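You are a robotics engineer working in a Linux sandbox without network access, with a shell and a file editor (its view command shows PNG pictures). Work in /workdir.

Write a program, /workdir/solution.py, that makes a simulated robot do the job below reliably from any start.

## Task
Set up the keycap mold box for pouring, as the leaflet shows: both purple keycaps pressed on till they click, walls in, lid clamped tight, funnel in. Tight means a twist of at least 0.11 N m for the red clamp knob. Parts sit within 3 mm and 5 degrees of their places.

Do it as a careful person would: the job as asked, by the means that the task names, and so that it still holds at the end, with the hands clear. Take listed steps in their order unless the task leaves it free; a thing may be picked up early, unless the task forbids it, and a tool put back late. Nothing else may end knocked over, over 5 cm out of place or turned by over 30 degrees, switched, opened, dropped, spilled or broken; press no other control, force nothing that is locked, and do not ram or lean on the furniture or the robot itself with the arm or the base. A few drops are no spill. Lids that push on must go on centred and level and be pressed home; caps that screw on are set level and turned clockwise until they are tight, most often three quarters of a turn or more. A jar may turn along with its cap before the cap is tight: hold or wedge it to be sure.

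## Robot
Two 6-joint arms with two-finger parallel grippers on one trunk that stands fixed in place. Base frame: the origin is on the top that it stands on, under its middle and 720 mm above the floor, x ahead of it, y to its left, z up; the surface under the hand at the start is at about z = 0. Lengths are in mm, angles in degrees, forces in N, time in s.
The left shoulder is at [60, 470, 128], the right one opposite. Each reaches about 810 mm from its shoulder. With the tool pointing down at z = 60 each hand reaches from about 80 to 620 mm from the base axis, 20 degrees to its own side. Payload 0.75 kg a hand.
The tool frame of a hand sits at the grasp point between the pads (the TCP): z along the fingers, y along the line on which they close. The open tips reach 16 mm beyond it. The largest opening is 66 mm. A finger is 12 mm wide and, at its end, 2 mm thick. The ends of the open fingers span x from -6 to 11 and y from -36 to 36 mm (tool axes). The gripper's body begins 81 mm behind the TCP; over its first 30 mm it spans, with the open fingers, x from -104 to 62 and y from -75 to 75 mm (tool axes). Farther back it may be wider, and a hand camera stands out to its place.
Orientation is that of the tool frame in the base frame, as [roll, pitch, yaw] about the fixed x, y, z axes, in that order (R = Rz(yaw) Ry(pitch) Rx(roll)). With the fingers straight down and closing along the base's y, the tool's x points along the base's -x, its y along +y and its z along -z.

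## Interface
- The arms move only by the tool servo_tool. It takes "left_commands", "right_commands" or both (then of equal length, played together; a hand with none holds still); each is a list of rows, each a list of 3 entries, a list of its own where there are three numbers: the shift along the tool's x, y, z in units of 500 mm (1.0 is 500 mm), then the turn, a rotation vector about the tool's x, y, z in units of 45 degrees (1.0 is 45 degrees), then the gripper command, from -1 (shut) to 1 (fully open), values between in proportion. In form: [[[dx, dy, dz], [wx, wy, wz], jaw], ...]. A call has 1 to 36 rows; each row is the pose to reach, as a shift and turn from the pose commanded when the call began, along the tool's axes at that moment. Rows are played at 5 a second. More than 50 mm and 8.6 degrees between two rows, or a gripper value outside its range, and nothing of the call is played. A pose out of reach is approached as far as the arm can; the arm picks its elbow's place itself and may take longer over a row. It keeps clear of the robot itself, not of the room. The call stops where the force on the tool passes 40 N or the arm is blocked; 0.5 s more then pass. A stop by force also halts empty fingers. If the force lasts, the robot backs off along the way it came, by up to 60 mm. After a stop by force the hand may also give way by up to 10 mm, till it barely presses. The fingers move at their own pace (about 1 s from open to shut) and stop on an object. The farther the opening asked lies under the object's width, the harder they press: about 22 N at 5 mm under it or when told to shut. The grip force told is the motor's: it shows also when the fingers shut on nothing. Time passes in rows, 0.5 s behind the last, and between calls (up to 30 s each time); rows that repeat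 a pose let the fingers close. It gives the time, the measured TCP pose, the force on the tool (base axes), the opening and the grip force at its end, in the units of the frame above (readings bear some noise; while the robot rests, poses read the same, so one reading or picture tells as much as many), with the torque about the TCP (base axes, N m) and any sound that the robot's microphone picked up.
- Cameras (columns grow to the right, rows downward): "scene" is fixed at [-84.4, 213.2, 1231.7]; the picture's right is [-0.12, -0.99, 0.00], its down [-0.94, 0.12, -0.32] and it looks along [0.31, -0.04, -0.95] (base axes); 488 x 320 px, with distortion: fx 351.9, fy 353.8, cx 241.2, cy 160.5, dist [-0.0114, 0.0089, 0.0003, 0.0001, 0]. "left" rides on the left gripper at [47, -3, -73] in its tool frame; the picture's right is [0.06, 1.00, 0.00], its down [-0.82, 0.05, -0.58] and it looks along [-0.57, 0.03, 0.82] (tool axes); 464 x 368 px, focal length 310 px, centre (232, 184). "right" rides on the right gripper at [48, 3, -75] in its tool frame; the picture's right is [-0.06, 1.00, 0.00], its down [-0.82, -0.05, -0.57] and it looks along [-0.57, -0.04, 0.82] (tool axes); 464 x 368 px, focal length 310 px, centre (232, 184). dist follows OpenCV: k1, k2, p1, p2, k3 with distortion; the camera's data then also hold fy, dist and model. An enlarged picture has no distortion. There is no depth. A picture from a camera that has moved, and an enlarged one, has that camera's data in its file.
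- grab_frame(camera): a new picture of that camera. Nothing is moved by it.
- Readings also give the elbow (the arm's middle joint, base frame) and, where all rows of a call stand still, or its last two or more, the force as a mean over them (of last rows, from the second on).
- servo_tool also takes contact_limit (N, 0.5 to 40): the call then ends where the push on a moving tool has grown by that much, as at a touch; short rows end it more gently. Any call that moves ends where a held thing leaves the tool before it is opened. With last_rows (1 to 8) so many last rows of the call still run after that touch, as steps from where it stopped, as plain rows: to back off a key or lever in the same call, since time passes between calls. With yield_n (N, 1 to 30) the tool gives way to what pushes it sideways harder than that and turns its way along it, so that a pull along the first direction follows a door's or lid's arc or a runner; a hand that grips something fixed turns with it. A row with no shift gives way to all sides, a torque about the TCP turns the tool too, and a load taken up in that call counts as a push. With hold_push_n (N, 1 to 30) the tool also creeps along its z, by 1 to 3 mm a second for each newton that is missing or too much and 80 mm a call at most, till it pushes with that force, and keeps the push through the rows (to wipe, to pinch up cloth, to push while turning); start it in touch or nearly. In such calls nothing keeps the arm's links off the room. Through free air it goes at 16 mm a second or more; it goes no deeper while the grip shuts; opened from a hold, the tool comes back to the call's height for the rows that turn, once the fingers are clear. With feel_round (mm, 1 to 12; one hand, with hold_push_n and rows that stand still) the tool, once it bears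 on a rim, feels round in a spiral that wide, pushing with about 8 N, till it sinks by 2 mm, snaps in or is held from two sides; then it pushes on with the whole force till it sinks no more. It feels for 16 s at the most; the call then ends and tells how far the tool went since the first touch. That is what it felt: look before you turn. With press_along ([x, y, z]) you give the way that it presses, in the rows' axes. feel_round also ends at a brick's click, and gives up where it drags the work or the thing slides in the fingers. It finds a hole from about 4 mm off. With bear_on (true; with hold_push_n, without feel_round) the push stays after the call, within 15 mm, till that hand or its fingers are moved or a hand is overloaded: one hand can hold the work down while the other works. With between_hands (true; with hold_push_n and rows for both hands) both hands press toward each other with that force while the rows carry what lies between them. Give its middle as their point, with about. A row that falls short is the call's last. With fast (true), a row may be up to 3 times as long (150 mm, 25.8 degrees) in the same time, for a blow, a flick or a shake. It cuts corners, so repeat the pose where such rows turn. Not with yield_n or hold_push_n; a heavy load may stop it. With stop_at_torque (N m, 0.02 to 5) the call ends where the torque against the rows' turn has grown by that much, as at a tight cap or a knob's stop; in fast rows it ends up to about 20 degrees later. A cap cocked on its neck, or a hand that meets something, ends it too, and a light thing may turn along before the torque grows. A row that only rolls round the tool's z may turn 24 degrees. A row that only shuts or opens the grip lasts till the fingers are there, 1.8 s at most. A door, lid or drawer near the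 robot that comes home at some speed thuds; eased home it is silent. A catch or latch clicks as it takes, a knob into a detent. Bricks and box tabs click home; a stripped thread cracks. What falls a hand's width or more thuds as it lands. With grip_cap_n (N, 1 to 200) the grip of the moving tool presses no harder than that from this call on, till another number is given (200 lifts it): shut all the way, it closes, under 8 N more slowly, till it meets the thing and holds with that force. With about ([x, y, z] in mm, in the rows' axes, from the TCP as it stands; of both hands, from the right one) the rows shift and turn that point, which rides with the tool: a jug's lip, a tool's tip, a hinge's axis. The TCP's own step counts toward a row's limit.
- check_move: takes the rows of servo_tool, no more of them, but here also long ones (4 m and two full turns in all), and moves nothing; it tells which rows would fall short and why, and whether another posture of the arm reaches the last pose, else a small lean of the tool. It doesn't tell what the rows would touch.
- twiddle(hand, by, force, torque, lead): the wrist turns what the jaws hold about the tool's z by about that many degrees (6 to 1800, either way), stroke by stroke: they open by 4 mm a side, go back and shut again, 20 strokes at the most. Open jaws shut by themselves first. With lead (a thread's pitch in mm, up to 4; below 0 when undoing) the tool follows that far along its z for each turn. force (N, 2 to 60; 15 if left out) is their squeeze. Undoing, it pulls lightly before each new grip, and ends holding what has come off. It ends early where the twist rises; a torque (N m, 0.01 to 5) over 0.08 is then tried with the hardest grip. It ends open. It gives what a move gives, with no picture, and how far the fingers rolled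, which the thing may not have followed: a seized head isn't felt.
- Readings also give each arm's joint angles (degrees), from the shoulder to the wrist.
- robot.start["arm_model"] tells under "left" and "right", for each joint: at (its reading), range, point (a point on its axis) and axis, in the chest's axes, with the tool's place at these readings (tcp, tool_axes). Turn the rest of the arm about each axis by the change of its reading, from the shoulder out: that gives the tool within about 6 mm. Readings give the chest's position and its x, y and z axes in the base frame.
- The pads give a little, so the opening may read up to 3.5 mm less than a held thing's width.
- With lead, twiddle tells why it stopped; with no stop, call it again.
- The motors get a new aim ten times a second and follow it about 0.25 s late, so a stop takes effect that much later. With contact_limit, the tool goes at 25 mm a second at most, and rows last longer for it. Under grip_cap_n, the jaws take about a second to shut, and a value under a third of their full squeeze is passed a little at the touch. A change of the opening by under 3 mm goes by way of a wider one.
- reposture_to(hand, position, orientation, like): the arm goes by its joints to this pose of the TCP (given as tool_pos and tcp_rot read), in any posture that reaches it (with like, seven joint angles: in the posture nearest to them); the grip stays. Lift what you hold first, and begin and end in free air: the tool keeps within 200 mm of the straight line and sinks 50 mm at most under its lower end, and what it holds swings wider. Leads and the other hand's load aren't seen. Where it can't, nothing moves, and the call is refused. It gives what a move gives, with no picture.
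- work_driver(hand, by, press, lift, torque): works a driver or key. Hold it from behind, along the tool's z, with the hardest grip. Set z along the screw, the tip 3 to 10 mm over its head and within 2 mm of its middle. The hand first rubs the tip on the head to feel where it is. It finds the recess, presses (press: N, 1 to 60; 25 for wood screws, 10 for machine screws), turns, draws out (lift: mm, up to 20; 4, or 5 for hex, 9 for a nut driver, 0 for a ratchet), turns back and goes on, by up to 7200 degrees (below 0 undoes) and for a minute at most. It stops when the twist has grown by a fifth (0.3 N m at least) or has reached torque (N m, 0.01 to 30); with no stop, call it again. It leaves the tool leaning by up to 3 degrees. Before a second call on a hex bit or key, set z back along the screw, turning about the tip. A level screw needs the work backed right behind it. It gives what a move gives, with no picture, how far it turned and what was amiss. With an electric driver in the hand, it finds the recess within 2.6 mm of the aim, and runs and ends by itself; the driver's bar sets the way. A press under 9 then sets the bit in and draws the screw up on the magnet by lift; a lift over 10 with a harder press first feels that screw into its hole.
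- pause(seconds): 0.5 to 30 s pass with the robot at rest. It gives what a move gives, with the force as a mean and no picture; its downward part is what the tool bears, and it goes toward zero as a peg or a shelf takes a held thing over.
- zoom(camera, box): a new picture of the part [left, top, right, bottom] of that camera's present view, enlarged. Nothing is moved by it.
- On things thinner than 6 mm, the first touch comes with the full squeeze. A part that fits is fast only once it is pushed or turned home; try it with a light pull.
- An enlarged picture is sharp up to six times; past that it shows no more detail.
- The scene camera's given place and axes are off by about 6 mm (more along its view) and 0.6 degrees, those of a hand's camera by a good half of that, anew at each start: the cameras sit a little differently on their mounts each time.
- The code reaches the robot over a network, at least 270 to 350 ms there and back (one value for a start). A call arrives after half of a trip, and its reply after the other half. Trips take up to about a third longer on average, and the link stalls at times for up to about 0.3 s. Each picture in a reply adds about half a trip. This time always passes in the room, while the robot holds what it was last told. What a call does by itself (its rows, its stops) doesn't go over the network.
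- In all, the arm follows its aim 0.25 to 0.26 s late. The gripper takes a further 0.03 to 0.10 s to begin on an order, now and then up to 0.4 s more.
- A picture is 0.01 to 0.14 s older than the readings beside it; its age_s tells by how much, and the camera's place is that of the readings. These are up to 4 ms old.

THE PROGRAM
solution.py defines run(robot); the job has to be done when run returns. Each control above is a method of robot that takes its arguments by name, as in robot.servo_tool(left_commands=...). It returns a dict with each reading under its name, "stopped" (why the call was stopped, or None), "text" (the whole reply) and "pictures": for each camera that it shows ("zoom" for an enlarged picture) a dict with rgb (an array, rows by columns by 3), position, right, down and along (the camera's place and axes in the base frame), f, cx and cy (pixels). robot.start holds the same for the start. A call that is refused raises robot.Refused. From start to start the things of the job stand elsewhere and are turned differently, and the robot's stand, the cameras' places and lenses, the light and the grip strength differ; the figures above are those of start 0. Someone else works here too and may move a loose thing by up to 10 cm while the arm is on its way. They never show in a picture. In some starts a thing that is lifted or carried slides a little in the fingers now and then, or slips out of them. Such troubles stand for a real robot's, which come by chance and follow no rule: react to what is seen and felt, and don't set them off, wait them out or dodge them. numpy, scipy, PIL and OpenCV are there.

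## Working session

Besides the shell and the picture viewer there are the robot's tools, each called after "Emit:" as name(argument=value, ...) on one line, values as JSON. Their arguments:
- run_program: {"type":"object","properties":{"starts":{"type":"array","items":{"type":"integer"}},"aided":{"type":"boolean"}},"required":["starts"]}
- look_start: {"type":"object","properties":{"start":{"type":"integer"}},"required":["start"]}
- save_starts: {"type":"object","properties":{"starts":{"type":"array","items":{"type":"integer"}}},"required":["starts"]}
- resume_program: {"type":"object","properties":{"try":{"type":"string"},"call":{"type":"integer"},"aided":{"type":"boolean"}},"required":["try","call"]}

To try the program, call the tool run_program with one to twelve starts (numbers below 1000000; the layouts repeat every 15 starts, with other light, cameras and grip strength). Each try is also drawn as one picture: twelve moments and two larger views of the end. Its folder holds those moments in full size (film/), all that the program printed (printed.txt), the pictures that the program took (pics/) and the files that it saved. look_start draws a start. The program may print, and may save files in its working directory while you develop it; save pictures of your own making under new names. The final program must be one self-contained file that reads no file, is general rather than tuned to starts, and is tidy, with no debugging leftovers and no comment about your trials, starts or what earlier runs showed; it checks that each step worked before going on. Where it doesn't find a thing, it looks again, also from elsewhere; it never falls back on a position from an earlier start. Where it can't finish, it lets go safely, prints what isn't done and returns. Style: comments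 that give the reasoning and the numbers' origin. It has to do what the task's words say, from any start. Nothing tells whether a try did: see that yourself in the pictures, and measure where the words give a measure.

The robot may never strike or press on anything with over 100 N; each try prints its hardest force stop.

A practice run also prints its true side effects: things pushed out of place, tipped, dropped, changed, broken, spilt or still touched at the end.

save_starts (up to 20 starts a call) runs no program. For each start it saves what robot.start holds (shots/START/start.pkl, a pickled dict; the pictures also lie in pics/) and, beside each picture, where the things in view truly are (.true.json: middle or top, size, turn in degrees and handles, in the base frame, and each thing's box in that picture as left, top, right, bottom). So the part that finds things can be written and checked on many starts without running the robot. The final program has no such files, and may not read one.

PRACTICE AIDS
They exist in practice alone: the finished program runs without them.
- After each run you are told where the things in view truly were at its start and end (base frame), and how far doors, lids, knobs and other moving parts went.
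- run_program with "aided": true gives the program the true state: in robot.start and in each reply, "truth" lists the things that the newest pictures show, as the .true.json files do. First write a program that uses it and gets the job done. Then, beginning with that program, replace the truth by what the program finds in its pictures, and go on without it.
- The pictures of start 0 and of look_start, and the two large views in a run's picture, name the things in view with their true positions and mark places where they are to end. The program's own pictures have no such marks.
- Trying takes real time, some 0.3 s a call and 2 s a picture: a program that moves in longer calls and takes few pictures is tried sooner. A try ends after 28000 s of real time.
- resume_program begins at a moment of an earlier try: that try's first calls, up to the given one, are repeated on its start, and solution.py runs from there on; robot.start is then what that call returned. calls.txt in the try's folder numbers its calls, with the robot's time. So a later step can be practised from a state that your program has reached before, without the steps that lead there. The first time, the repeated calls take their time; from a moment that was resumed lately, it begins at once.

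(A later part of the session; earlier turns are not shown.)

View /workdir/pics/t.png

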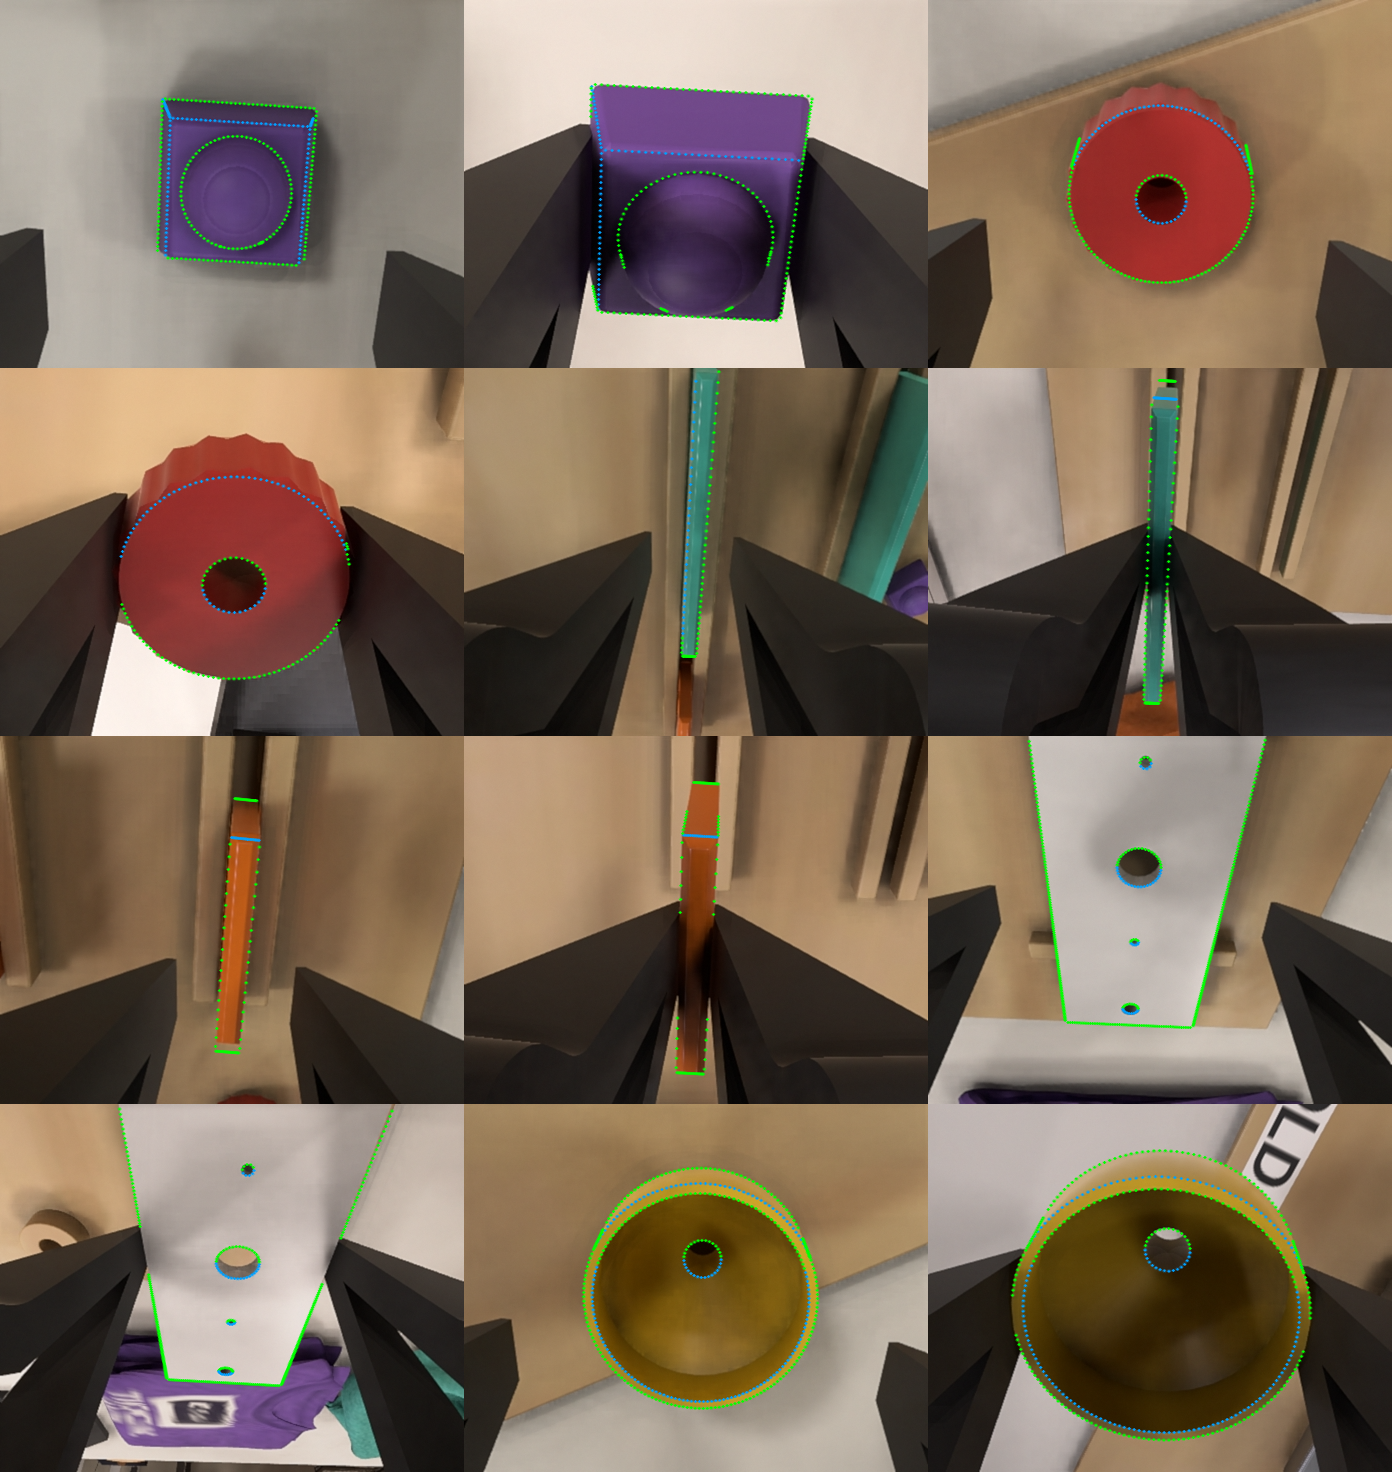

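```bash
cd /workdir/dev; wc -l p*.py rec.py mock.py tools.py; cat p0_head.py p1_geometry.py p2_shape.py p3_models.py
```

```text
   10 p0_head.py
   92 p1_geometry.py
  144 p2_shape.py
  152 p3_models.py
  189 p4_fit.py
   79 p4a_kinds.py
   89 p4b_find.py
   36 p5_chain.py
  164 p6_arm.py
  266 p7_bench.py
  108 p8_job.py
  289 p9_job.py
   55 rec.py
   72 mock.py
   69 tools.py
 1814 total
import collections
import copy
import functools
import itertools

import cv2
import numpy as np
from scipy.optimize import least_squares
from scipy.spatial import ConvexHull
from scipy.spatial.transform import Rotation
# ======================================================================================
# Poses: 4 x 4 matrices, lengths in mm, angles in degrees unless a name says otherwise
# ======================================================================================

EX, EY, EZ = np.eye(3)


def pose(R=None, p=(0, 0, 0)):
    T = np.eye(4)
    if R is not None:
        T[:3, :3] = R
    T[:3, 3] = p
    return T


def shift(x=0.0, y=0.0, z=0.0):
    return pose(p=(x, y, z))


def turn(axis, degrees):
    return pose(cv2.Rodrigues(unit(axis) * np.radians(degrees))[0])


def inv(T):
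    return pose(T[:3, :3].T, -T[:3, :3].T @ T[:3, 3])


def apply(T, points):
    return np.asarray(points, float) @ T[:3, :3].T + T[:3, 3]


def unit(v):
    v = np.asarray(v, float)
    return v / np.maximum(np.linalg.norm(v, axis=-1, keepdims=True), 1e-12)


def norm(v):
    return float(np.linalg.norm(v))


def rotvec(R):
    """The rotation vector of a matrix, in radians."""
    return Rotation.from_matrix(R[:3, :3]).as_rotvec()


def nudge(T, step):
    """T shifted by step[:3] and turned about its own origin by step[3:] (outer axes, radians)."""
    return pose(cv2.Rodrigues(np.array(step[3:], float))[0] @ T[:3, :3], T[:3, 3] + step[:3])


def difference(A, B):
    """The step with nudge(B, step) == A."""
    return np.r_[A[:3, 3] - B[:3, 3], rotvec(A[:3, :3] @ B[:3, :3].T)]


def apart(A, B):
    """The distance and the angle between two poses."""
    d = difference(A, B)
    return norm(d[:3]), np.degrees(norm(d[3:]))


def angle(a, b):
    return float(np.degrees(np.arccos(np.clip(unit(a) @ unit(b), -1, 1))))


def heading(v):
    return float(np.degrees(np.arctan2(v[1], v[0])))


def wrap(degrees, period=360.0):
    return (degrees + period / 2) % period - period / 2


def swing(a, b):
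    """The shortest turn that takes direction a to direction b."""
    axis = np.cross(unit(a), unit(b))
    if norm(axis) < 1e-9:
        axis = np.cross(a, EX if abs(unit(a)[0]) < 0.9 else EY)
    return turn(axis, angle(a, b))


def line(A, B, length=30.0, degrees=5.0):
    """Poses from just after A up to B, on a straight line and no farther apart than asked."""
    distance, turned = apart(A, B)
    count = int(max(1, np.ceil(distance / length), np.ceil(turned / degrees)))
    step = difference(B, A)
    return [nudge(A, step * k / count) for k in range(1, count + 1)]


def tilt(T):
    """How far a pose's z axis is from upright."""
    return angle(T[:3, 2], EZ)
# ======================================================================================
# Shapes: the edges that a picture of a thing shows, and the solids that hide them
# ======================================================================================


class Shape:
    """Points on a thing's edges and round faces, and convex solids that stand for its body.

    An edge point is a row: place, tangent, the normals of its two faces, bevel radius, tone.
    The tone tells whether the thing is brighter (1) or darker (-1) than what lies round it.
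    """

    def __init__(self, step=1.5, least=2):
        self.step, self.least = step, least     # the points' spacing, and how many a straight edge has at least
        self.edges = np.zeros((0, 14))
        self.rounds = np.zeros((0, 7))      # axis x, axis y, radius, z, normal (out, up), tone
        self.solids = []                    # planes n.x <= d, as rows (n, d)
        self.hulls = []                     # the corners of each solid

    def edge(self, a, b, n1, n2, bevel=0.0, tone=0):
        a, b = np.array(a, float), np.array(b, float)
        count = max(self.least, int(round(norm(b - a) / self.step)))
        along = (np.arange(count)[:, None] + 0.5) / count
        rest = np.tile(np.r_[unit(b - a), unit(n1), unit(n2), bevel, tone], (count, 1))
        self.edges = np.vstack([self.edges, np.c_[a + along * (b - a), rest]])

    def solid(self, points):
        hull = ConvexHull(points)
        planes = np.unique(hull.equations.round(6), axis=0)
        self.solids.append(planes * [1, 1, 1, -1])
        self.hulls.append(np.asarray(points, float)[hull.vertices])

    @property
    def corners(self):
        return np.vstack(self.hulls)

    def block(self, low, high):
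        self.solid(np.array(list(itertools.product(*zip(low, high))), float))

    def prism(self, foot, top, bevel=0.0, tone=0, convex=True):
        """A body between two outlines, which run anticlockwise seen from above."""
        foot, top = np.array(foot, float), np.array(top, float)
        sides = unit(np.cross(np.roll(foot, -1, 0) - foot, top - foot))
        for i, side in enumerate(sides):
            j = (i + 1) % len(foot)
            self.edge(foot[i], foot[j], side, -EZ, bevel, tone)
            self.edge(top[i], top[j], side, EZ, bevel, tone)
            if np.cross(side, sides[j]) @ (top[j] - foot[j]) > 0:
                self.edge(foot[j], top[j], side, sides[j], bevel, tone)
        if convex:
            self.solid(np.vstack([foot, top]))

    def box(self, half_x, half_y, z0, z1, at=(0, 0), taper=0.0, bevel=0.0, tone=0):
        def outline(inset, z):
            return [(at[0] + sx * (half_x - inset), at[1] + sy * (half_y - inset), z)
                    for sx, sy in ((1, -1), (1, 1), (-1, 1), (-1, -1))]
        self.prism(outline(bevel, z0 + bevel), outline(bevel + taper, z1 - bevel), bevel, tone)

    def ring(self, radius, z, n1, n2, at=(0, 0), tone=0):
        """A circular edge; its faces' normals are given as (outward, upward)."""
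        count = max(10, int(2 * np.pi * radius / self.step))
        a = 2 * np.pi * (np.arange(count) + 0.5) / count
        out = np.c_[np.cos(a), np.sin(a), 0 * a]
        rows = np.c_[out * radius + [at[0], at[1], z], np.cross(EZ, out),
                     unit(out * n1[0] + EZ * n1[1]), unit(out * n2[0] + EZ * n2[1]),
                     0 * a, 0 * a + tone]
        self.edges = np.vstack([self.edges, rows])

    def lathe(self, profile, at=(0, 0), tone=0, solid=True):
        """A round face from its (radius, z) profile, bottom up. Only its outline shows."""
        profile = np.array(profile, float)
        for a, b in zip(profile, profile[1:]):
            count = max(1, int(round(norm(b - a) / self.step)))
            normal = unit([b[1] - a[1], a[0] - b[0]])
            rows = [np.r_[at, a + (b - a) * (k + 0.5) / count, normal, tone] for k in range(count)]
            self.rounds = np.vstack([self.rounds, rows])
        if solid:
            around = np.radians(np.arange(0, 360, 30))
            self.solid(np.array([(at[0] + r * np.cos(t), at[1] + r * np.sin(t), z)
                                 for r, z in profile for t in around]))

    def add(self, other, T):
        """Take in another shape, which stands upright at pose T."""
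        edges, rounds = other.edges.copy(), other.rounds.copy()
        edges[:, :12] = (edges[:, :12].reshape(-1, 3) @ T[:3, :3].T).reshape(-1, 12)
        edges[:, :3] += T[:3, 3]
        rounds[:, :2] = rounds[:, :2] @ T[:2, :2].T + T[:2, 3]
        rounds[:, 3] += T[2, 3]
        self.edges, self.rounds = np.vstack([self.edges, edges]), np.vstack([self.rounds, rounds])
        for planes in other.solids:
            normals = planes[:, :3] @ T[:3, :3].T
            self.solids.append(np.c_[normals, planes[:, 3] + normals @ T[:3, 3]])
        self.hulls += [apply(T, hull) for hull in other.hulls]

    def distance(self, points, far=40.0):
        """About how far the nearest of the points is from the solids, up to `far`; below zero inside."""
        corners = self.corners
        points = points[np.all((points > corners.min(0) - far) & (points < corners.max(0) + far), axis=1)]
        if not len(points):
            return far
        return min(far, *((points @ planes[:, :3].T - planes[:, 3]).max(1).min() for planes in self.solids))

    def outline(self, eye):
        """Edge points that face an eye: place, tangent, outward way, tone, whether on the outline,
        and whether their face is seen at a grazing angle."""
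        e = self.edges
        view = unit(eye - e[:, :3])
        f1, f2 = np.sum(e[:, 6:9] * view, 1), np.sum(e[:, 9:12] * view, 1)
        keep = (np.maximum(f1, f2) > 0.02) & (np.abs(np.sum(e[:, 3:6] * view, 1)) < 0.97)
        e, view, rim = e[keep], view[keep], (np.minimum(f1, f2) <= 0.02)[keep]
        grazed = np.maximum(f1, f2)[keep] < 0.45
        middle = unit(e[:, 6:9] + e[:, 9:12])
        out = unit(np.cross(e[:, 3:6], view))
        out *= np.where(np.sum(out * middle, 1) < 0, -1, 1)[:, None]
        places = e[:, :3] + e[:, 12:13] * np.where(rim[:, None], out, middle)
        parts = [(places, e[:, 3:6], out, e[:, 13] * rim, rim, grazed)]

        # A round face's outline lies where its normal is square to the line of sight.
        r = self.rounds
        to_eye = eye[:2] - r[:, :2]
        cosine = ((r[:, 4] * r[:, 2] + r[:, 5] * (r[:, 3] - eye[2]))
                  / (r[:, 4] * np.linalg.norm(to_eye, axis=1) + 1e-9))
        keep = np.abs(cosine) < 0.995
        r, to_eye, cosine = r[keep], to_eye[keep], cosine[keep]
        for sign in (1, -1):
            a = np.arctan2(to_eye[:, 1], to_eye[:, 0]) + sign * np.arccos(cosine)
            radial = np.c_[np.cos(a), np.sin(a), 0 * a]
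            places = np.c_[r[:, :2], r[:, 3]] + radial * r[:, 2:3]
            out = radial * r[:, 4:5] + EZ * r[:, 5:6]
            parts.append((places, unit(np.cross(out, eye - places)), out, r[:, 6], r[:, 2] > 0, r[:, 2] > 0))
        return [np.concatenate(column) for column in zip(*parts)]

    def hides(self, points, eye, margin=-0.1):
        """Which points lie behind or inside a solid (grown by margin), seen from eye."""
        hidden = np.zeros(len(points), bool)
        rays = eye - points
        for planes in self.solids:
            room = planes[:, 3] + margin - points @ planes[:, :3].T
            rate = rays @ planes[:, :3].T
            cut = room / np.where(np.abs(rate) < 1e-9, 1e-9, rate)
            enter = np.where(rate < -1e-9, cut, 0).max(1)
            leave = np.where(rate >= -1e-9, cut, 1).min(1)
            hidden |= np.maximum(enter, 0) < np.minimum(leave, 1)
        return hidden
# ======================================================================================
# The kit and the hand. Sizes were measured by fitting these shapes to enlarged pictures.
# A thing's origin is the middle of its underside, x along its length, z up.
# ======================================================================================

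PLATE_TOP, PEDESTAL_TOP, POST_TOP, STUD_TOP = 14.0, 17.6, 47.0, 66.0
STUD_X, STEM_X = 68.0, 15.0
WALL_HEIGHT, LID_THICKNESS, KNOB_HEIGHT, FUNNEL_HEIGHT = 34.0, 6.0, 14.0, 42.0
BOARD_TOP, RAIL_TOP, BOARD_HALF = 7.0, 15.0, np.array([300.0, 110.0])


def base_shape():
    s = Shape(1.2)
    s.box(81, 44.7, 1.4, PLATE_TOP, bevel=1.3)
    x0, x1, x2, x3 = 36.2, 41.05, 47.0, 51.8    # each post is an L round a small pillar,
    y0, y1, y2, y3 = 16.15, 21.0, 27.0, 31.85   # with a slot 6 wide on two sides of it
    for a in (1, -1):
        s.box(6.4, 6.4, PLATE_TOP - 0.3, PEDESTAL_TOP, at=(a * STEM_X, 0), bevel=0.3, tone=1)
        stud = (a * STUD_X, 0)
        s.lathe([(2.95, PLATE_TOP), (2.95, STUD_TOP - 1)], at=stud)
        s.ring(1.95, STUD_TOP, (0, 1), (1, 1), at=stud)
        s.ring(2.95, STUD_TOP - 1, (1, 0), (1, 1), at=stud)
        s.ring(2.95, PLATE_TOP, (1, 0), (0, -1), at=stud)
        for b in (1, -1):
            for plan in ([(x3, y3), (x0, y3), (x0, y2), (x1, y2), (x1, y1), (x2, y1), (x2, y0), (x3, y0)],
                         [(x0, y0), (x1, y0), (x1, y1), (x0, y1)]):
                plan = [(a * x, b * y) for x, y in plan][::a * b]
                s.prism([(x, y, PLATE_TOP) for x, y in plan], [(x, y, POST_TOP) for x, y in plan],
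                        tone=-1, convex=False)
            for xa, xb, ya, yb in ((x0, x1, y0, y1), (x0, x3, y2, y3), (x2, x3, y0, y3), (x1, x3, y1, y3)):
                s.block((a * xa, b * ya, PLATE_TOP), (a * xb, b * yb, POST_TOP))
    return s


def keycap_shape():
    s = Shape(0.5)
    s.box(9, 9, 0, 9.8, taper=1.0, bevel=0.8)
    slopes = np.radians([0, 22.5, 45, 67.5, 89])
    s.lathe(np.c_[6.1 * np.cos(slopes), 9.8 + 5.2 * np.sin(slopes)])
    return s


def wall_shape(length):
    s = Shape(0.8)
    s.box(length / 2, 2.5, 0, WALL_HEIGHT, bevel=0.7)
    return s


def lid_shape():
    s = Shape(1.0)
    s.box(79, 28, 0, LID_THICKNESS, bevel=0.7)
    for x, radius in ((STUD_X, 3.6), (-STUD_X, 3.6), (30, 1.4), (-30, 1.4), (0, 6.7)):
        s.ring(radius, LID_THICKNESS, (0, 1), (-1, 0), at=(x, 0))
    return s


def knob_shape():
    s = Shape(0.6)
    s.lathe([(12.7, 0), (12.7, KNOB_HEIGHT)])
    s.ring(12.7, 0, (1, 0), (0, -1))
    s.ring(12.4, KNOB_HEIGHT, (1, 0), (0, 1))
    s.ring(3.3, KNOB_HEIGHT, (0, 1), (-1, 0))
    return s


def funnel_shape():
    s = Shape(0.8)
    s.lathe([(5.2, 0), (5.2, 11)])
    s.lathe([(12, 11), (12, 13), (21, 31), (21, FUNNEL_HEIGHT)])
    s.ring(5.2, 0, (1, 0), (0, -1))
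    s.ring(12, 11, (1, 0), (0, -1))
    s.ring(21, FUNNEL_HEIGHT, (1, 0), (0, 1))
    s.ring(19.5, FUNNEL_HEIGHT, (0, 1), (-1, 0))
    return s


def board_shape():
    """The kit's board, with the walls' two racks, the lid's two rails and the funnel's ring."""
    s = Shape(3.0)
    s.box(*BOARD_HALF, 0, BOARD_TOP)
    for y in (5, 60):
        for side in (1, -1):
            s.box(81, 3.5, BOARD_TOP, 17, at=(-197, y + 6.5 * side))
    for x in (161, 245):
        s.box(4, 40, BOARD_TOP, RAIL_TOP, at=(x, 40))
    s.lathe([(17, BOARD_TOP), (17, 21)], at=(263, -60))
    s.ring(17, 21, (1, 0), (0, 1), at=(263, -60))
    return s


def leaflet_shape():
    """A sheet that leans back on its stand, facing -y: its outline, its grid and its dark last panel."""
    s = Shape(4.0)
    face = shift(y=-96) @ turn(EX, 62)
    strokes = [((x, 0), (x, 302)) for x in (-210, 210)] + [((-210, y), (210, y)) for y in (0, 302)]
    strokes += [((x, 9), (x, 275)) for x in (-201, -67, 67, 201)] + [((-201, y), (201, y)) for y in (9, 98, 186, 275)]
    strokes += [((x, 12), (x, 82)) for x in (73, 196)] + [((73, y), (196, y)) for y in (12, 82)]
    for a, b in strokes:
        s.edge(apply(face, (*a, 0)), apply(face, (*b, 0)), face[:3, 2], face[:3, 2])
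    s.solid(np.array([(x, y, z) for x in (-210, 210) for y, z in ((-95, 0), (47, 266), (97, 0))], float))
    return s


def trunk_shape():
    """The robot's mast and the feet of its arms, in the base frame and with some room to spare."""
    s = Shape()
    s.lathe([(50, 0), (50, 110)])
    s.lathe([(40, 110), (40, 900)])
    for y in (470, -470):
        s.lathe([(105, 0), (105, 18)], at=(60, y))
        s.lathe([(76, 18), (76, 190)], at=(60, y))
    return s


OPEN = 66.0
# A finger from its tip back: z, least and most x, and its inner and outer face beyond the jaws' gap.
FINGER = [(16, -1.8, 8.0, 0.0, 1.8), (-40, -22.4, 19.6, 5.7, 26.4), (-48, -26, 28.5, 5.4, 42), (-81, -32, 28.5, 5.4, 42)]
TIP_X, TIP_Z = 3.1, 16.0


@functools.lru_cache(maxsize=None)
def hand_shape(opening):
    """The hand in its tool frame, with those edges of the fingers that its own camera sees sharply."""
    s = Shape(0.7)
    for side in (1, -1):
        def at(x, beyond, z):
            return x, side * (opening / 2 + beyond), z
        s.edge(at(7.93, -0.03, 16), at(-1.72, -0.06, 16), EZ, -side * EY, tone=-1)
        s.edge(at(-1.72, -0.06, 16), at(-18.67, 4.68, -30), (-1, 0, 0.3), -side * EY, tone=-1)
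        s.edge(at(8.1, 1.76, 16), at(14.29, 15.41, -15), (1, 0, 0.2), (-0.2, side, 0.4), tone=-1)
        for pair in zip(FINGER, FINGER[1:]):
            s.solid(np.array([at(x, beyond, row[0]) for row in pair for x in row[1:3] for beyond in row[3:]]))
    return s


@functools.lru_cache(maxsize=None)
def finger_points(opening):
    """Points on the fingers' outside, closest together at the tips."""
    z, *bounds = np.array(FINGER, float)[::-1].T
    points = []
    for level in (16, 13, 10, 6, 2, -3, -9, -16, -24, -32, -40, -48, -60, -72):
        x0, x1, inner, outer = (np.interp(level, z, bound) for bound in bounds)
        points += itertools.product(np.linspace(x0, x1, 4 if level > -10 else 7),
                                    [side * (opening / 2 + beyond) for side in (1, -1) for beyond in (inner, outer)], [level])
    return np.array(points, float)


# The gripper's body as the task gives it, continued up to the wrist, and room for the camera.
BODY_POINTS = np.array([*itertools.product(np.linspace(-104, 62, 12), np.linspace(-75, 75, 11), [-81]),
                        *itertools.product(np.linspace(-104, 62, 6), np.linspace(-75, 75, 6), [-111]),
                        *itertools.product(np.linspace(-60, 60, 4), np.linspace(-60, 60, 4), [-160, -220]),
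                        *itertools.product([35, 60], [-15, 15], [-68])], float)
```

```bash
cd /workdir/dev; cat p4_fit.py p4a_kinds.py p4b_find.py
```

```text
# ======================================================================================
# Pictures, and fitting a shape's edges to them
# ======================================================================================


class Picture:
    """A picture with its camera's pose (x right, y down, z along the view) and lens."""

    def __init__(self, data, camera=None):
        self.rgb = np.ascontiguousarray(data["rgb"][:, :, :3])
        self.f = float(data["f"])
        # The given centre counts from the picture's corner, array indices from a pixel's middle.
        self.centre = np.array([data["cx"], data["cy"]], float) - 0.5
        self.size = np.array(self.rgb.shape[1::-1])
        self.camera = given_camera(data) if camera is None else camera
        self.blockers = []                  # (shape, pose) of what may stand in front: the fingers
        self.smooth = cv2.GaussianBlur(self.rgb.astype(np.float32), (0, 0), 0.8)

    @property
    def eye(self):
        return self.camera[:3, 3]

    def seen_from(self, frame):
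        """The same picture, with its camera and blockers given in another frame."""
        other = copy.copy(self)
        other.camera = inv(frame) @ self.camera
        other.blockers = [(shape, inv(frame) @ T) for shape, T in self.blockers]
        return other

    def project(self, points):
        c = apply(inv(self.camera), points)
        return c[..., :2] / np.maximum(c[..., 2:], 1.0) * self.f + self.centre

    def ray(self, pixel):
        pixel = np.asarray(pixel, float)
        flat = (pixel - self.centre) / self.f
        return unit(np.concatenate([flat, np.ones_like(flat[..., :1])], -1)) @ self.camera[:3, :3].T

    def on_level(self, pixel, z):
        """Where the ray through a pixel meets the height z."""
        ray = self.ray(pixel)
        return self.eye + ray * (z - self.eye[2]) / np.minimum(ray[..., 2:], -1e-3)

    def scale(self, point):
        """Pixels per mm at a point."""
        return self.f / max((np.asarray(point) - self.eye) @ self.camera[:3, 2], 1.0)

    def shows(self, points, border=2, others=()):
        """Which points are inside the frame and not behind the fingers or the other things."""
        points = np.atleast_2d(points)
        pixels = self.project(points)
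        seen = np.all((pixels > border) & (pixels < self.size - 1 - border), axis=1)
        for shape, T, margin in [(s, T, 0.7) for s, T in self.blockers] + [(s, T, 0.3) for s, T in others]:
            back = inv(T)
            seen[seen] = ~shape.hides(apply(back, points[seen]), apply(back, self.eye), margin)
        return seen

    def silhouette(self, things, window=None):
        """Which pixels the solids of these (shape, pose) cover, in a window (left, top, right, bottom)."""
        left, top, right, bottom = (0, 0, *self.size) if window is None else window
        mask = np.zeros((bottom - top, right - left), np.uint8)
        for shape, T in things:
            for hull in shape.hulls:
                pixels = np.clip(self.project(apply(T, hull)) - (left, top), -3e4, 3e4)
                cv2.fillConvexPoly(mask, cv2.convexHull(np.round(8 * pixels).astype(np.int32)), 1, shift=3)
        return mask > 0

    def colours(self, pixels):
        xy = np.asarray(pixels, np.float32)
        flat = xy.reshape(len(xy), -1, 2)
        found = cv2.remap(self.smooth, flat, None, cv2.INTER_LINEAR, borderMode=cv2.BORDER_REPLICATE)
        return found.reshape(xy.shape[:-1] + (3,))


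def given_camera(data):
    axes = np.c_[data["right"], data["down"], data["along"]]
    return pose(Rotation.from_matrix(axes).as_matrix(), data["position"])


Paint = collections.namedtuple("Paint", "hue span saturation")


def paint_score(colours, paint):
    """From 0 to 1, how well colours match a paint. Brightness is left out, as the light differs."""
    red, green, blue = np.moveaxis(np.asarray(colours, np.float32), -1, 0)
    high, low = np.maximum(np.maximum(red, green), blue), np.minimum(np.minimum(red, green), blue)
    hue = np.degrees(np.arctan2(3 ** 0.5 * (green - blue), 2 * red - green - blue))
    return (np.clip(2 - np.abs(wrap(hue - paint.hue)) / paint.span, 0, 1)
            * np.clip(((high - low) / (high + 10) - paint.saturation) / 0.15 + 0.5, 0, 1))


Edges = collections.namedtuple("Edges", "places pixels across tones rim grazed")


def visible_edges(shape, T, picture, others=(), plain=False):
    """The shape's edge points that the picture shows, with their pixels and the outward way across them.

    On a thing of one plain colour, an edge with more of the thing behind it counts as an inner one.
    """
    eye = apply(inv(T), picture.eye)
    places, tangents, outs, tones, rim, grazed = shape.outline(eye)
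    keep = picture.shows(apply(T, places), others=others)
    keep[keep] = ~shape.hides(places[keep] + 0.05 * outs[keep], eye)
    places, tangents, outs, tones, rim, grazed = (column[keep] for column in (places, tangents, outs, tones, rim, grazed))
    if plain:
        rim = rim & ~shape.hides(2 * (places + 0.6 * outs) - eye, eye)
    pixels = picture.project(apply(T, places))
    along = unit(picture.project(apply(T, places + 0.1 * tangents)) - pixels)
    across = np.c_[-along[:, 1], along[:, 0]]
    outward = picture.project(apply(T, places + 0.1 * outs)) - pixels
    across *= np.where(np.sum(across * outward, 1) < 0, -1, 1)[:, None]
    return Edges(places, pixels, across, tones, rim, grazed)


def edge_candidates(picture, edges, reach, paint, count=4):
    """The clearest steps of colour on a line across each edge point: offsets (px) and merits."""
    _, pixels, across, tones, rim, grazed = edges
    reach = int(np.ceil(reach)) + 1
    offsets = np.arange(-reach - 1, reach + 2)
    along = np.c_[-across[:, 1], across[:, 0]]
    line = pixels[:, None] + offsets[None, :, None] * across[:, None]
    colours = sum(picture.colours(line + k * along[:, None]) for k in (-1.2, 0, 1.2)) / 3
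    change = (colours[:, 2:] - colours[:, :-2]) / 2
    strength = np.linalg.norm(change, axis=2)
    # Steps are judged against the local brightness, so that black on dark grey counts too.
    contrast = strength / (25 + colours[:, 1:-1].mean(2))
    merit = np.clip((contrast - 0.012) / 0.08, 0, 1) ** 0.7
    merit *= np.where(change.sum(2) * tones[:, None] > 0, 0.15, 1.0)
    if paint is not None:
        # On the outline of a coloured part its colour has to end; a shadow's edge is no good. But
        # the parts are glossy: at a grazing angle a face mirrors the bench and loses its colour.
        own = np.pad(paint_score(colours, paint), ((0, 0), (2, 2)), "edge")
        inside, outside = own[:, :-6], own[:, 6:]
        ends = np.maximum(2 * (inside - outside), 0.5 * grazed[:, None] * (1 - outside))
        merit *= np.clip(np.where(rim[:, None], ends, 0.6 * np.maximum(inside, outside)), 0.05, 1)
    left, middle, right = strength[:, :-2], strength[:, 1:-1], strength[:, 2:]
    merit = np.where((middle > left) & (middle >= right), merit[:, 1:-1], 0)
    exact = offsets[2:-2] + 0.5 * (left - right) / np.minimum(left - 2 * middle + right, -1e-6)
    best = np.argsort(-merit, axis=1)[:, :count]
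    merit = np.take_along_axis(merit, best, 1)
    return np.where(merit > 0, np.take_along_axis(exact, best, 1), 1e3), merit


Fit = collections.namedtuple("Fit", "pose score count weight")


def fit(shape, start, picture, reach, spread=(30, 30, 30, 20, 20, 20), paint=None, others=()):
    """Move a shape from `start` till its edges lie on those of the picture.

    reach is how far off (mm) the edges may be at first. `spread` (mm and degrees, outer axes)
    tells how far the pose may be from `start`. The score is the share of edge points that found
    their edge, and `weight` is the inverse covariance of the pose.
    """
    T = start.copy()
    stiffness = np.diag(1 / np.r_[spread[:3], np.radians(spread[3:])] ** 2)
    scale = picture.scale(T[:3, 3])
    stages = [reach * scale * 0.55 ** k for k in range(12) if reach * scale * 0.55 ** k > 2.5]
    for pixel_reach in np.minimum(stages + [2.5, 2.5], 80):
        edges = visible_edges(shape, T, picture, others, paint is not None)
        places, pixels, across = edges[:3]
        if len(places) < 12:
            return Fit(T, 0.0, len(places), stiffness)
        offsets, merit = edge_candidates(picture, edges, pixel_reach, paint)
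        # Neighbouring points err alike, so eight count as one. Inner edges are rounded and
        # shaded, so they count less than the outline.
        trust = np.where(edges.rim, 1.0, 0.4) / 8
        for sigma in np.array([0.6, 0.5, 0.4, 0.3]) * pixel_reach:
            points = apply(T, places)
            now = picture.project(points)
            miss = offsets - np.sum((now - pixels) * across, 1)[:, None]
            belief = merit * np.exp(-0.5 * (miss / sigma) ** 2)
            belief /= belief.sum(1, keepdims=True) + 0.15
            depth = (points - picture.eye) @ picture.camera[:3, 2]
            flat = np.sum((now - picture.centre) * across, 1)
            slope = np.c_[picture.f * across, -flat] / depth[:, None] @ picture.camera[:3, :3].T
            J = np.c_[slope, np.cross(points - T[:3, 3], slope)]
            weight = stiffness + J.T @ (J * (trust * belief.sum(1))[:, None]) / sigma ** 2
            pull = stiffness @ difference(start, T) + J.T @ (trust * np.sum(belief * miss, 1)) / sigma ** 2
            T = nudge(T, np.linalg.solve(weight, pull))
    # In an enlarged picture the shapes' own errors show, which are about 0.2 mm.
    hits = np.any((np.abs(miss) < np.clip(0.2 * scale, 1.3, 2.4)) & (merit > 0.15), axis=1)
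    return Fit(T, float(trust @ hits / trust.sum()), len(places), weight)


def refit(shape, start, picture, reach, spread, **options):
    """Fit a shape that is believed not to have moved, unless a freer fit is clearly the better one."""
    near = fit(shape, start, picture, reach, spread, **options)
    free = fit(shape, start, picture, reach + 3, (8, 8, 8, 6, 6, 6), **options)
    return free if free.score > near.score + 0.08 else near
# ======================================================================================
# The kinds of parts: how each looks, may lie and may be held, and where it goes
# ======================================================================================

Rest = collections.namedtuple("Rest", "attitude period")            # a way to lie; it repeats every `period` of yaw
Grasp = collections.namedtuple("Grasp", "pose width cost direct")   # the tool's pose in the part's frame


def grasps(point, width, bites, leans, closing=EY, approach=-EZ, direct=True):
    """Grasps whose fingertips end a bite beyond a point. A lean below zero lowers the camera's side.

    Only direct ones are fit for putting the part in; the others serve to set a fallen part upright.
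    """
    found = []
    for lean, bite in itertools.product(leans, bites):
        along = apply(turn(closing, lean), approach)
        tool = pose(np.c_[np.cross(closing, along), closing, along], point) @ shift(-TIP_X, 0, bite - TIP_Z)
        found.append(Grasp(tool, width, ((abs(lean) / 15) ** 1.5 if direct else 3) + 0.6 * (bites[0] - bite), direct))
    return found


class Kind:
    """`twins` are the turns that leave a part the same. `entry` is how far above its place it first
    meets what it goes into, and `seat` how far above its place pressing alone brings it."""

    def __init__(self, name, shape, paint, twins, rests, holds, places, entry, seat=0.0):
        self.name, self.shape, self.paint, self.grasps = name, shape, paint, holds
        self.places, self.entry, self.seat = places, entry, seat
        self.rests = [Rest(*rest) for rest in rests]
        self.twins = [turn(EZ, 360 * k / twins) for k in range(twins)]
        self.round = twins > 4
        corners = shape.corners
        self.middle = (corners.min(0) + corners.max(0)) / 2
        self.radius = np.linalg.norm(corners - self.middle, axis=1).max()

    def attitudes(self, rest, step):
        return [turn(EZ, yaw) @ rest.attitude for yaw in range(0, rest.period, step)]

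    def levelled(self, T):
        """The resting attitude that is nearest to a pose."""
        if self.round:
            attitudes = [turn(EZ, heading(T[:3, 2]) + 90) @ rest.attitude for rest in self.rests]
            return min(attitudes, key=lambda attitude: angle(attitude[:3, 2], T[:3, 2]))
        ups = [T[:3, :3] @ (rest.attitude @ twin)[2, :3] for rest in self.rests for twin in self.twins]
        return swing(max(ups, key=lambda up: up[2]), EZ) @ pose(T[:3, :3])

    def resting(self, attitude, point):
        """The pose of a part that rests at the height of a point, with its middle over it."""
        lowest = apply(attitude, self.shape.corners)[:, 2].min() - self.shape.corners[:, 2].min()
        return shift(*(point - np.r_[apply(attitude, self.middle)[:2], lowest])) @ attitude


UPRIGHT = np.eye(4)
LEANS = (-36, -24, -12, 0, 12, 24, 36)
STEEP = (-50, -40, 40, 50)      # two of these make the quarter turn that stands a fallen part up
LID_LEVEL = PLATE_TOP + WALL_HEIGHT
LID_TOP = LID_LEVEL + LID_THICKNESS
SLOT_DEPTH = POST_TOP - PLATE_TOP

KEYCAP = Kind("keycap", keycap_shape(), Paint(272, 18, 0.22), 4, [(UPRIGHT, 90)],
              grasps((0, 0, 5), 17.5, (2.5, 1, -0.5), LEANS),
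              [shift(x, 0, PEDESTAL_TOP) for x in (STEM_X, -STEM_X)], 4)
# The long wall is held 5 mm off its middle, so that the hand's camera sees both its ends.
LONG_WALL = Kind("long wall", wall_shape(81), Paint(163, 16, 0.22), 2, [(UPRIGHT, 180)],
                 grasps((-5, 0, 25), 5, (3,), LEANS),
                 [shift(0, y, PLATE_TOP) for y in (24, -24)], SLOT_DEPTH)
SHORT_WALL = Kind("short wall", wall_shape(41), Paint(22, 5.5, 0.58), 2, [(UPRIGHT, 180)],
                  grasps((0, 0, 25), 5, (3, 1), LEANS),
                  [shift(x, 0, PLATE_TOP) @ turn(EZ, 90) for x in (44, -44)], SLOT_DEPTH)
LID = Kind("lid", lid_shape(), None, 2, [(UPRIGHT, 180)],
           grasps((0, 0, 3), 56, (2, 0.5, -1), LEANS),
           [shift(z=LID_LEVEL)], STUD_TOP - LID_LEVEL)
KNOB = Kind("knob", knob_shape(), Paint(2, 7, 0.38), 24, [(UPRIGHT, 1)],
            grasps((0, 0, 7), 25.5, (3, 1), LEANS),
            [shift(x, 0, LID_TOP) for x in (STUD_X, -STUD_X)], STUD_TOP - LID_TOP, seat=6.0)
FUNNEL = Kind("funnel", funnel_shape(), Paint(44, 7, 0.52), 24, [(UPRIGHT, 1), (turn(EX, 63), 360)],
              grasps((0, 0, 36.5), 42, (4,), LEANS),
              [shift(z=LID_TOP - 11)], 11)
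KINDS = [KEYCAP, LONG_WALL, SHORT_WALL, LID, KNOB, FUNNEL]      # in the leaflet's order
def edge_maps(picture, blur):
    """For eight directions, where the picture has a clear edge across that direction, give or take `blur` px."""
    image = cv2.GaussianBlur(picture.smooth, (0, 0), max(0.25 * blur, 0.3))
    dx, dy = (cv2.Sobel(image, cv2.CV_32F, a, 1 - a, scale=1 / 8) for a in (1, 0))
    xx, xy, yy = (dx * dx).sum(2), (dx * dy).sum(2), (dy * dy).sum(2)
    direction = 0.5 * np.arctan2(2 * xy, xx - yy)
    contrast = np.sqrt(xx + yy) / (25 + image.mean(2)) * np.hypot(1, 0.3 * blur)
    merit = np.clip((contrast - 0.008) / 0.04, 0, 1)
    merit[cv2.dilate(picture.silhouette(picture.blockers).astype(np.uint8), np.ones((9, 9))) > 0] = 0
    size = 2 * int(0.6 * blur) + 1
    maps = []
    for k in range(8):
        near = cv2.dilate(merit * np.cos(direction - np.float32(k * np.pi / 8)) ** 16, np.ones((size, size)))
        near = cv2.GaussianBlur(near, (0, 0), 0.4 * blur)
        # In a cluttered part of the picture there are edges everywhere, so they tell less.
        maps.append(near - 0.6 * cv2.blur(near, (6 * size + 1,) * 2))
    return np.pad(np.array(maps), ((0, 0), (1, 1), (1, 1)))


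def search(shape, picture, around, span, turns, step, others=(), tries=5):
    """Find a shape that stands up to `span` (x, y) from a pose, turned by one of `turns` about the vertical."""
    centre = around[:3, 3]
    grid = np.array([(x, y, 0) for x in np.arange(-span[0], span[0] + 1, step)
                     for y in np.arange(-span[1], span[1] + 1, step)])
    maps = edge_maps(picture, max(step * picture.scale(centre), 2.0))
    moved = (grid @ picture.camera[:3, :3]).astype(np.float32)
    guesses = []
    for degrees in turns:
        T = nudge(around, np.r_[0, 0, 0, 0, 0, np.radians(degrees)])
        eye = apply(inv(T), picture.eye)
        places, tangents, outs, _, rim, _ = shape.outline(eye)
        keep = np.flatnonzero(~shape.hides(places + 0.05 * outs, eye) & (rim | (rim.mean() < 0.2)))
        keep = keep[::1 + len(keep) // 130]
        points = apply(T, places[keep])
        along = picture.project(apply(T, places[keep] + tangents[keep])) - picture.project(points)
        bins = np.round(np.arctan2(along[:, 0], -along[:, 1]) * 8 / np.pi).astype(int) % 8
        c = apply(inv(picture.camera), points).astype(np.float32)[None] + moved[:, None]
        pixels = c[..., :2] * (picture.f / np.maximum(c[..., 2:], 1)) + (picture.centre + 1.5).astype(np.float32)
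        pixels = np.clip(pixels, 0, picture.size + 1).astype(np.int32)
        scores = maps[bins, pixels[..., 1], pixels[..., 0]].mean(1)
        guesses += [(scores[i], shift(*grid[i]) @ T) for i in np.argsort(-scores)[:20]]
    starts = []
    for _, T in sorted(guesses, key=lambda guess: -guess[0]):
        if len(starts) < tries and all(apart(T, other)[0] > 2.5 * step or apart(T, other)[1] > 12 for other in starts):
            starts.append(T)
    fits = [fit(shape, T, picture, 1.5 * step, spread=(15, 15, 8, 3, 3, 6), others=others) for T in starts]
    return max(fits, key=lambda found: found.score * found.count ** 0.25)


def on_ray(kind, attitude, picture, pixel, level):
    """The pose of a part that rests in this attitude at a level, with its middle seen at a pixel."""
    T = kind.resting(attitude, level * EZ)
    return shift(*picture.on_level(pixel, apply(T, kind.middle)[2])[:2]) @ T


def spot(kind, picture, others=(), level=BOARD_TOP / 2, allowed=lambda point: True):
    """Find the parts of one kind by their colour and shape. Gives a list of fits."""
    free = ~picture.silhouette(picture.blockers)
    mask = ((paint_score(picture.smooth, kind.paint) > 0.5) & free).astype(np.uint8)
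    count, labels, boxes, centres = cv2.connectedComponentsWithStats(cv2.morphologyEx(mask, cv2.MORPH_OPEN, np.ones((2, 2))))
    found = []
    for label in range(1, count):
        left, top, width, height, area = boxes[label]
        point = picture.on_level(centres[label], level + 10)
        size = kind.radius * picture.scale(point)
        # A blob far too large is a T-shirt, one far too small a speck or a glint.
        if not (0.1 * size ** 2 < area < 6 * size ** 2 and 0.6 * size < max(width, height) < 3.5 * size and allowed(point)):
            continue
        window = np.clip([left - size, top - size, left + width + size, top + height + size],
                         0, np.tile(picture.size, 2)).astype(int)
        crop = np.s_[window[1]:window[3], window[0]:window[2]]
        blob = labels[crop] == label
        blob = cv2.morphologyEx(blob.astype(np.uint8), cv2.MORPH_CLOSE, np.ones((1 + int(size / 2),) * 2)) > 0

        def overlap(T):
            covered = picture.silhouette([(kind.shape, T)], window) & free[crop]
            return (covered & blob).sum() / (covered | blob).sum()

        starts = []
        for rest in kind.rests:
            poses = [on_ray(kind, attitude, picture, centres[label], level) for attitude in kind.attitudes(rest, 15)]
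            starts += sorted(((overlap(T), T) for T in poses), key=lambda start: -start[0])[:2]
        starts.sort(key=lambda start: -start[0])
        fits = [fit(kind.shape, T, picture, 0.15 * kind.radius + 1.5, spread=(10, 10, 4, 8, 8, 15),
                    paint=kind.paint, others=others) for share, T in starts[:5] if share > 0.7 * starts[0][0] > 0.25]
        fits = [one._replace(score=one.score * overlap(one.pose)) for one in fits]
        if fits:
            found.append(max(fits, key=lambda one: one.score))
    return found
```

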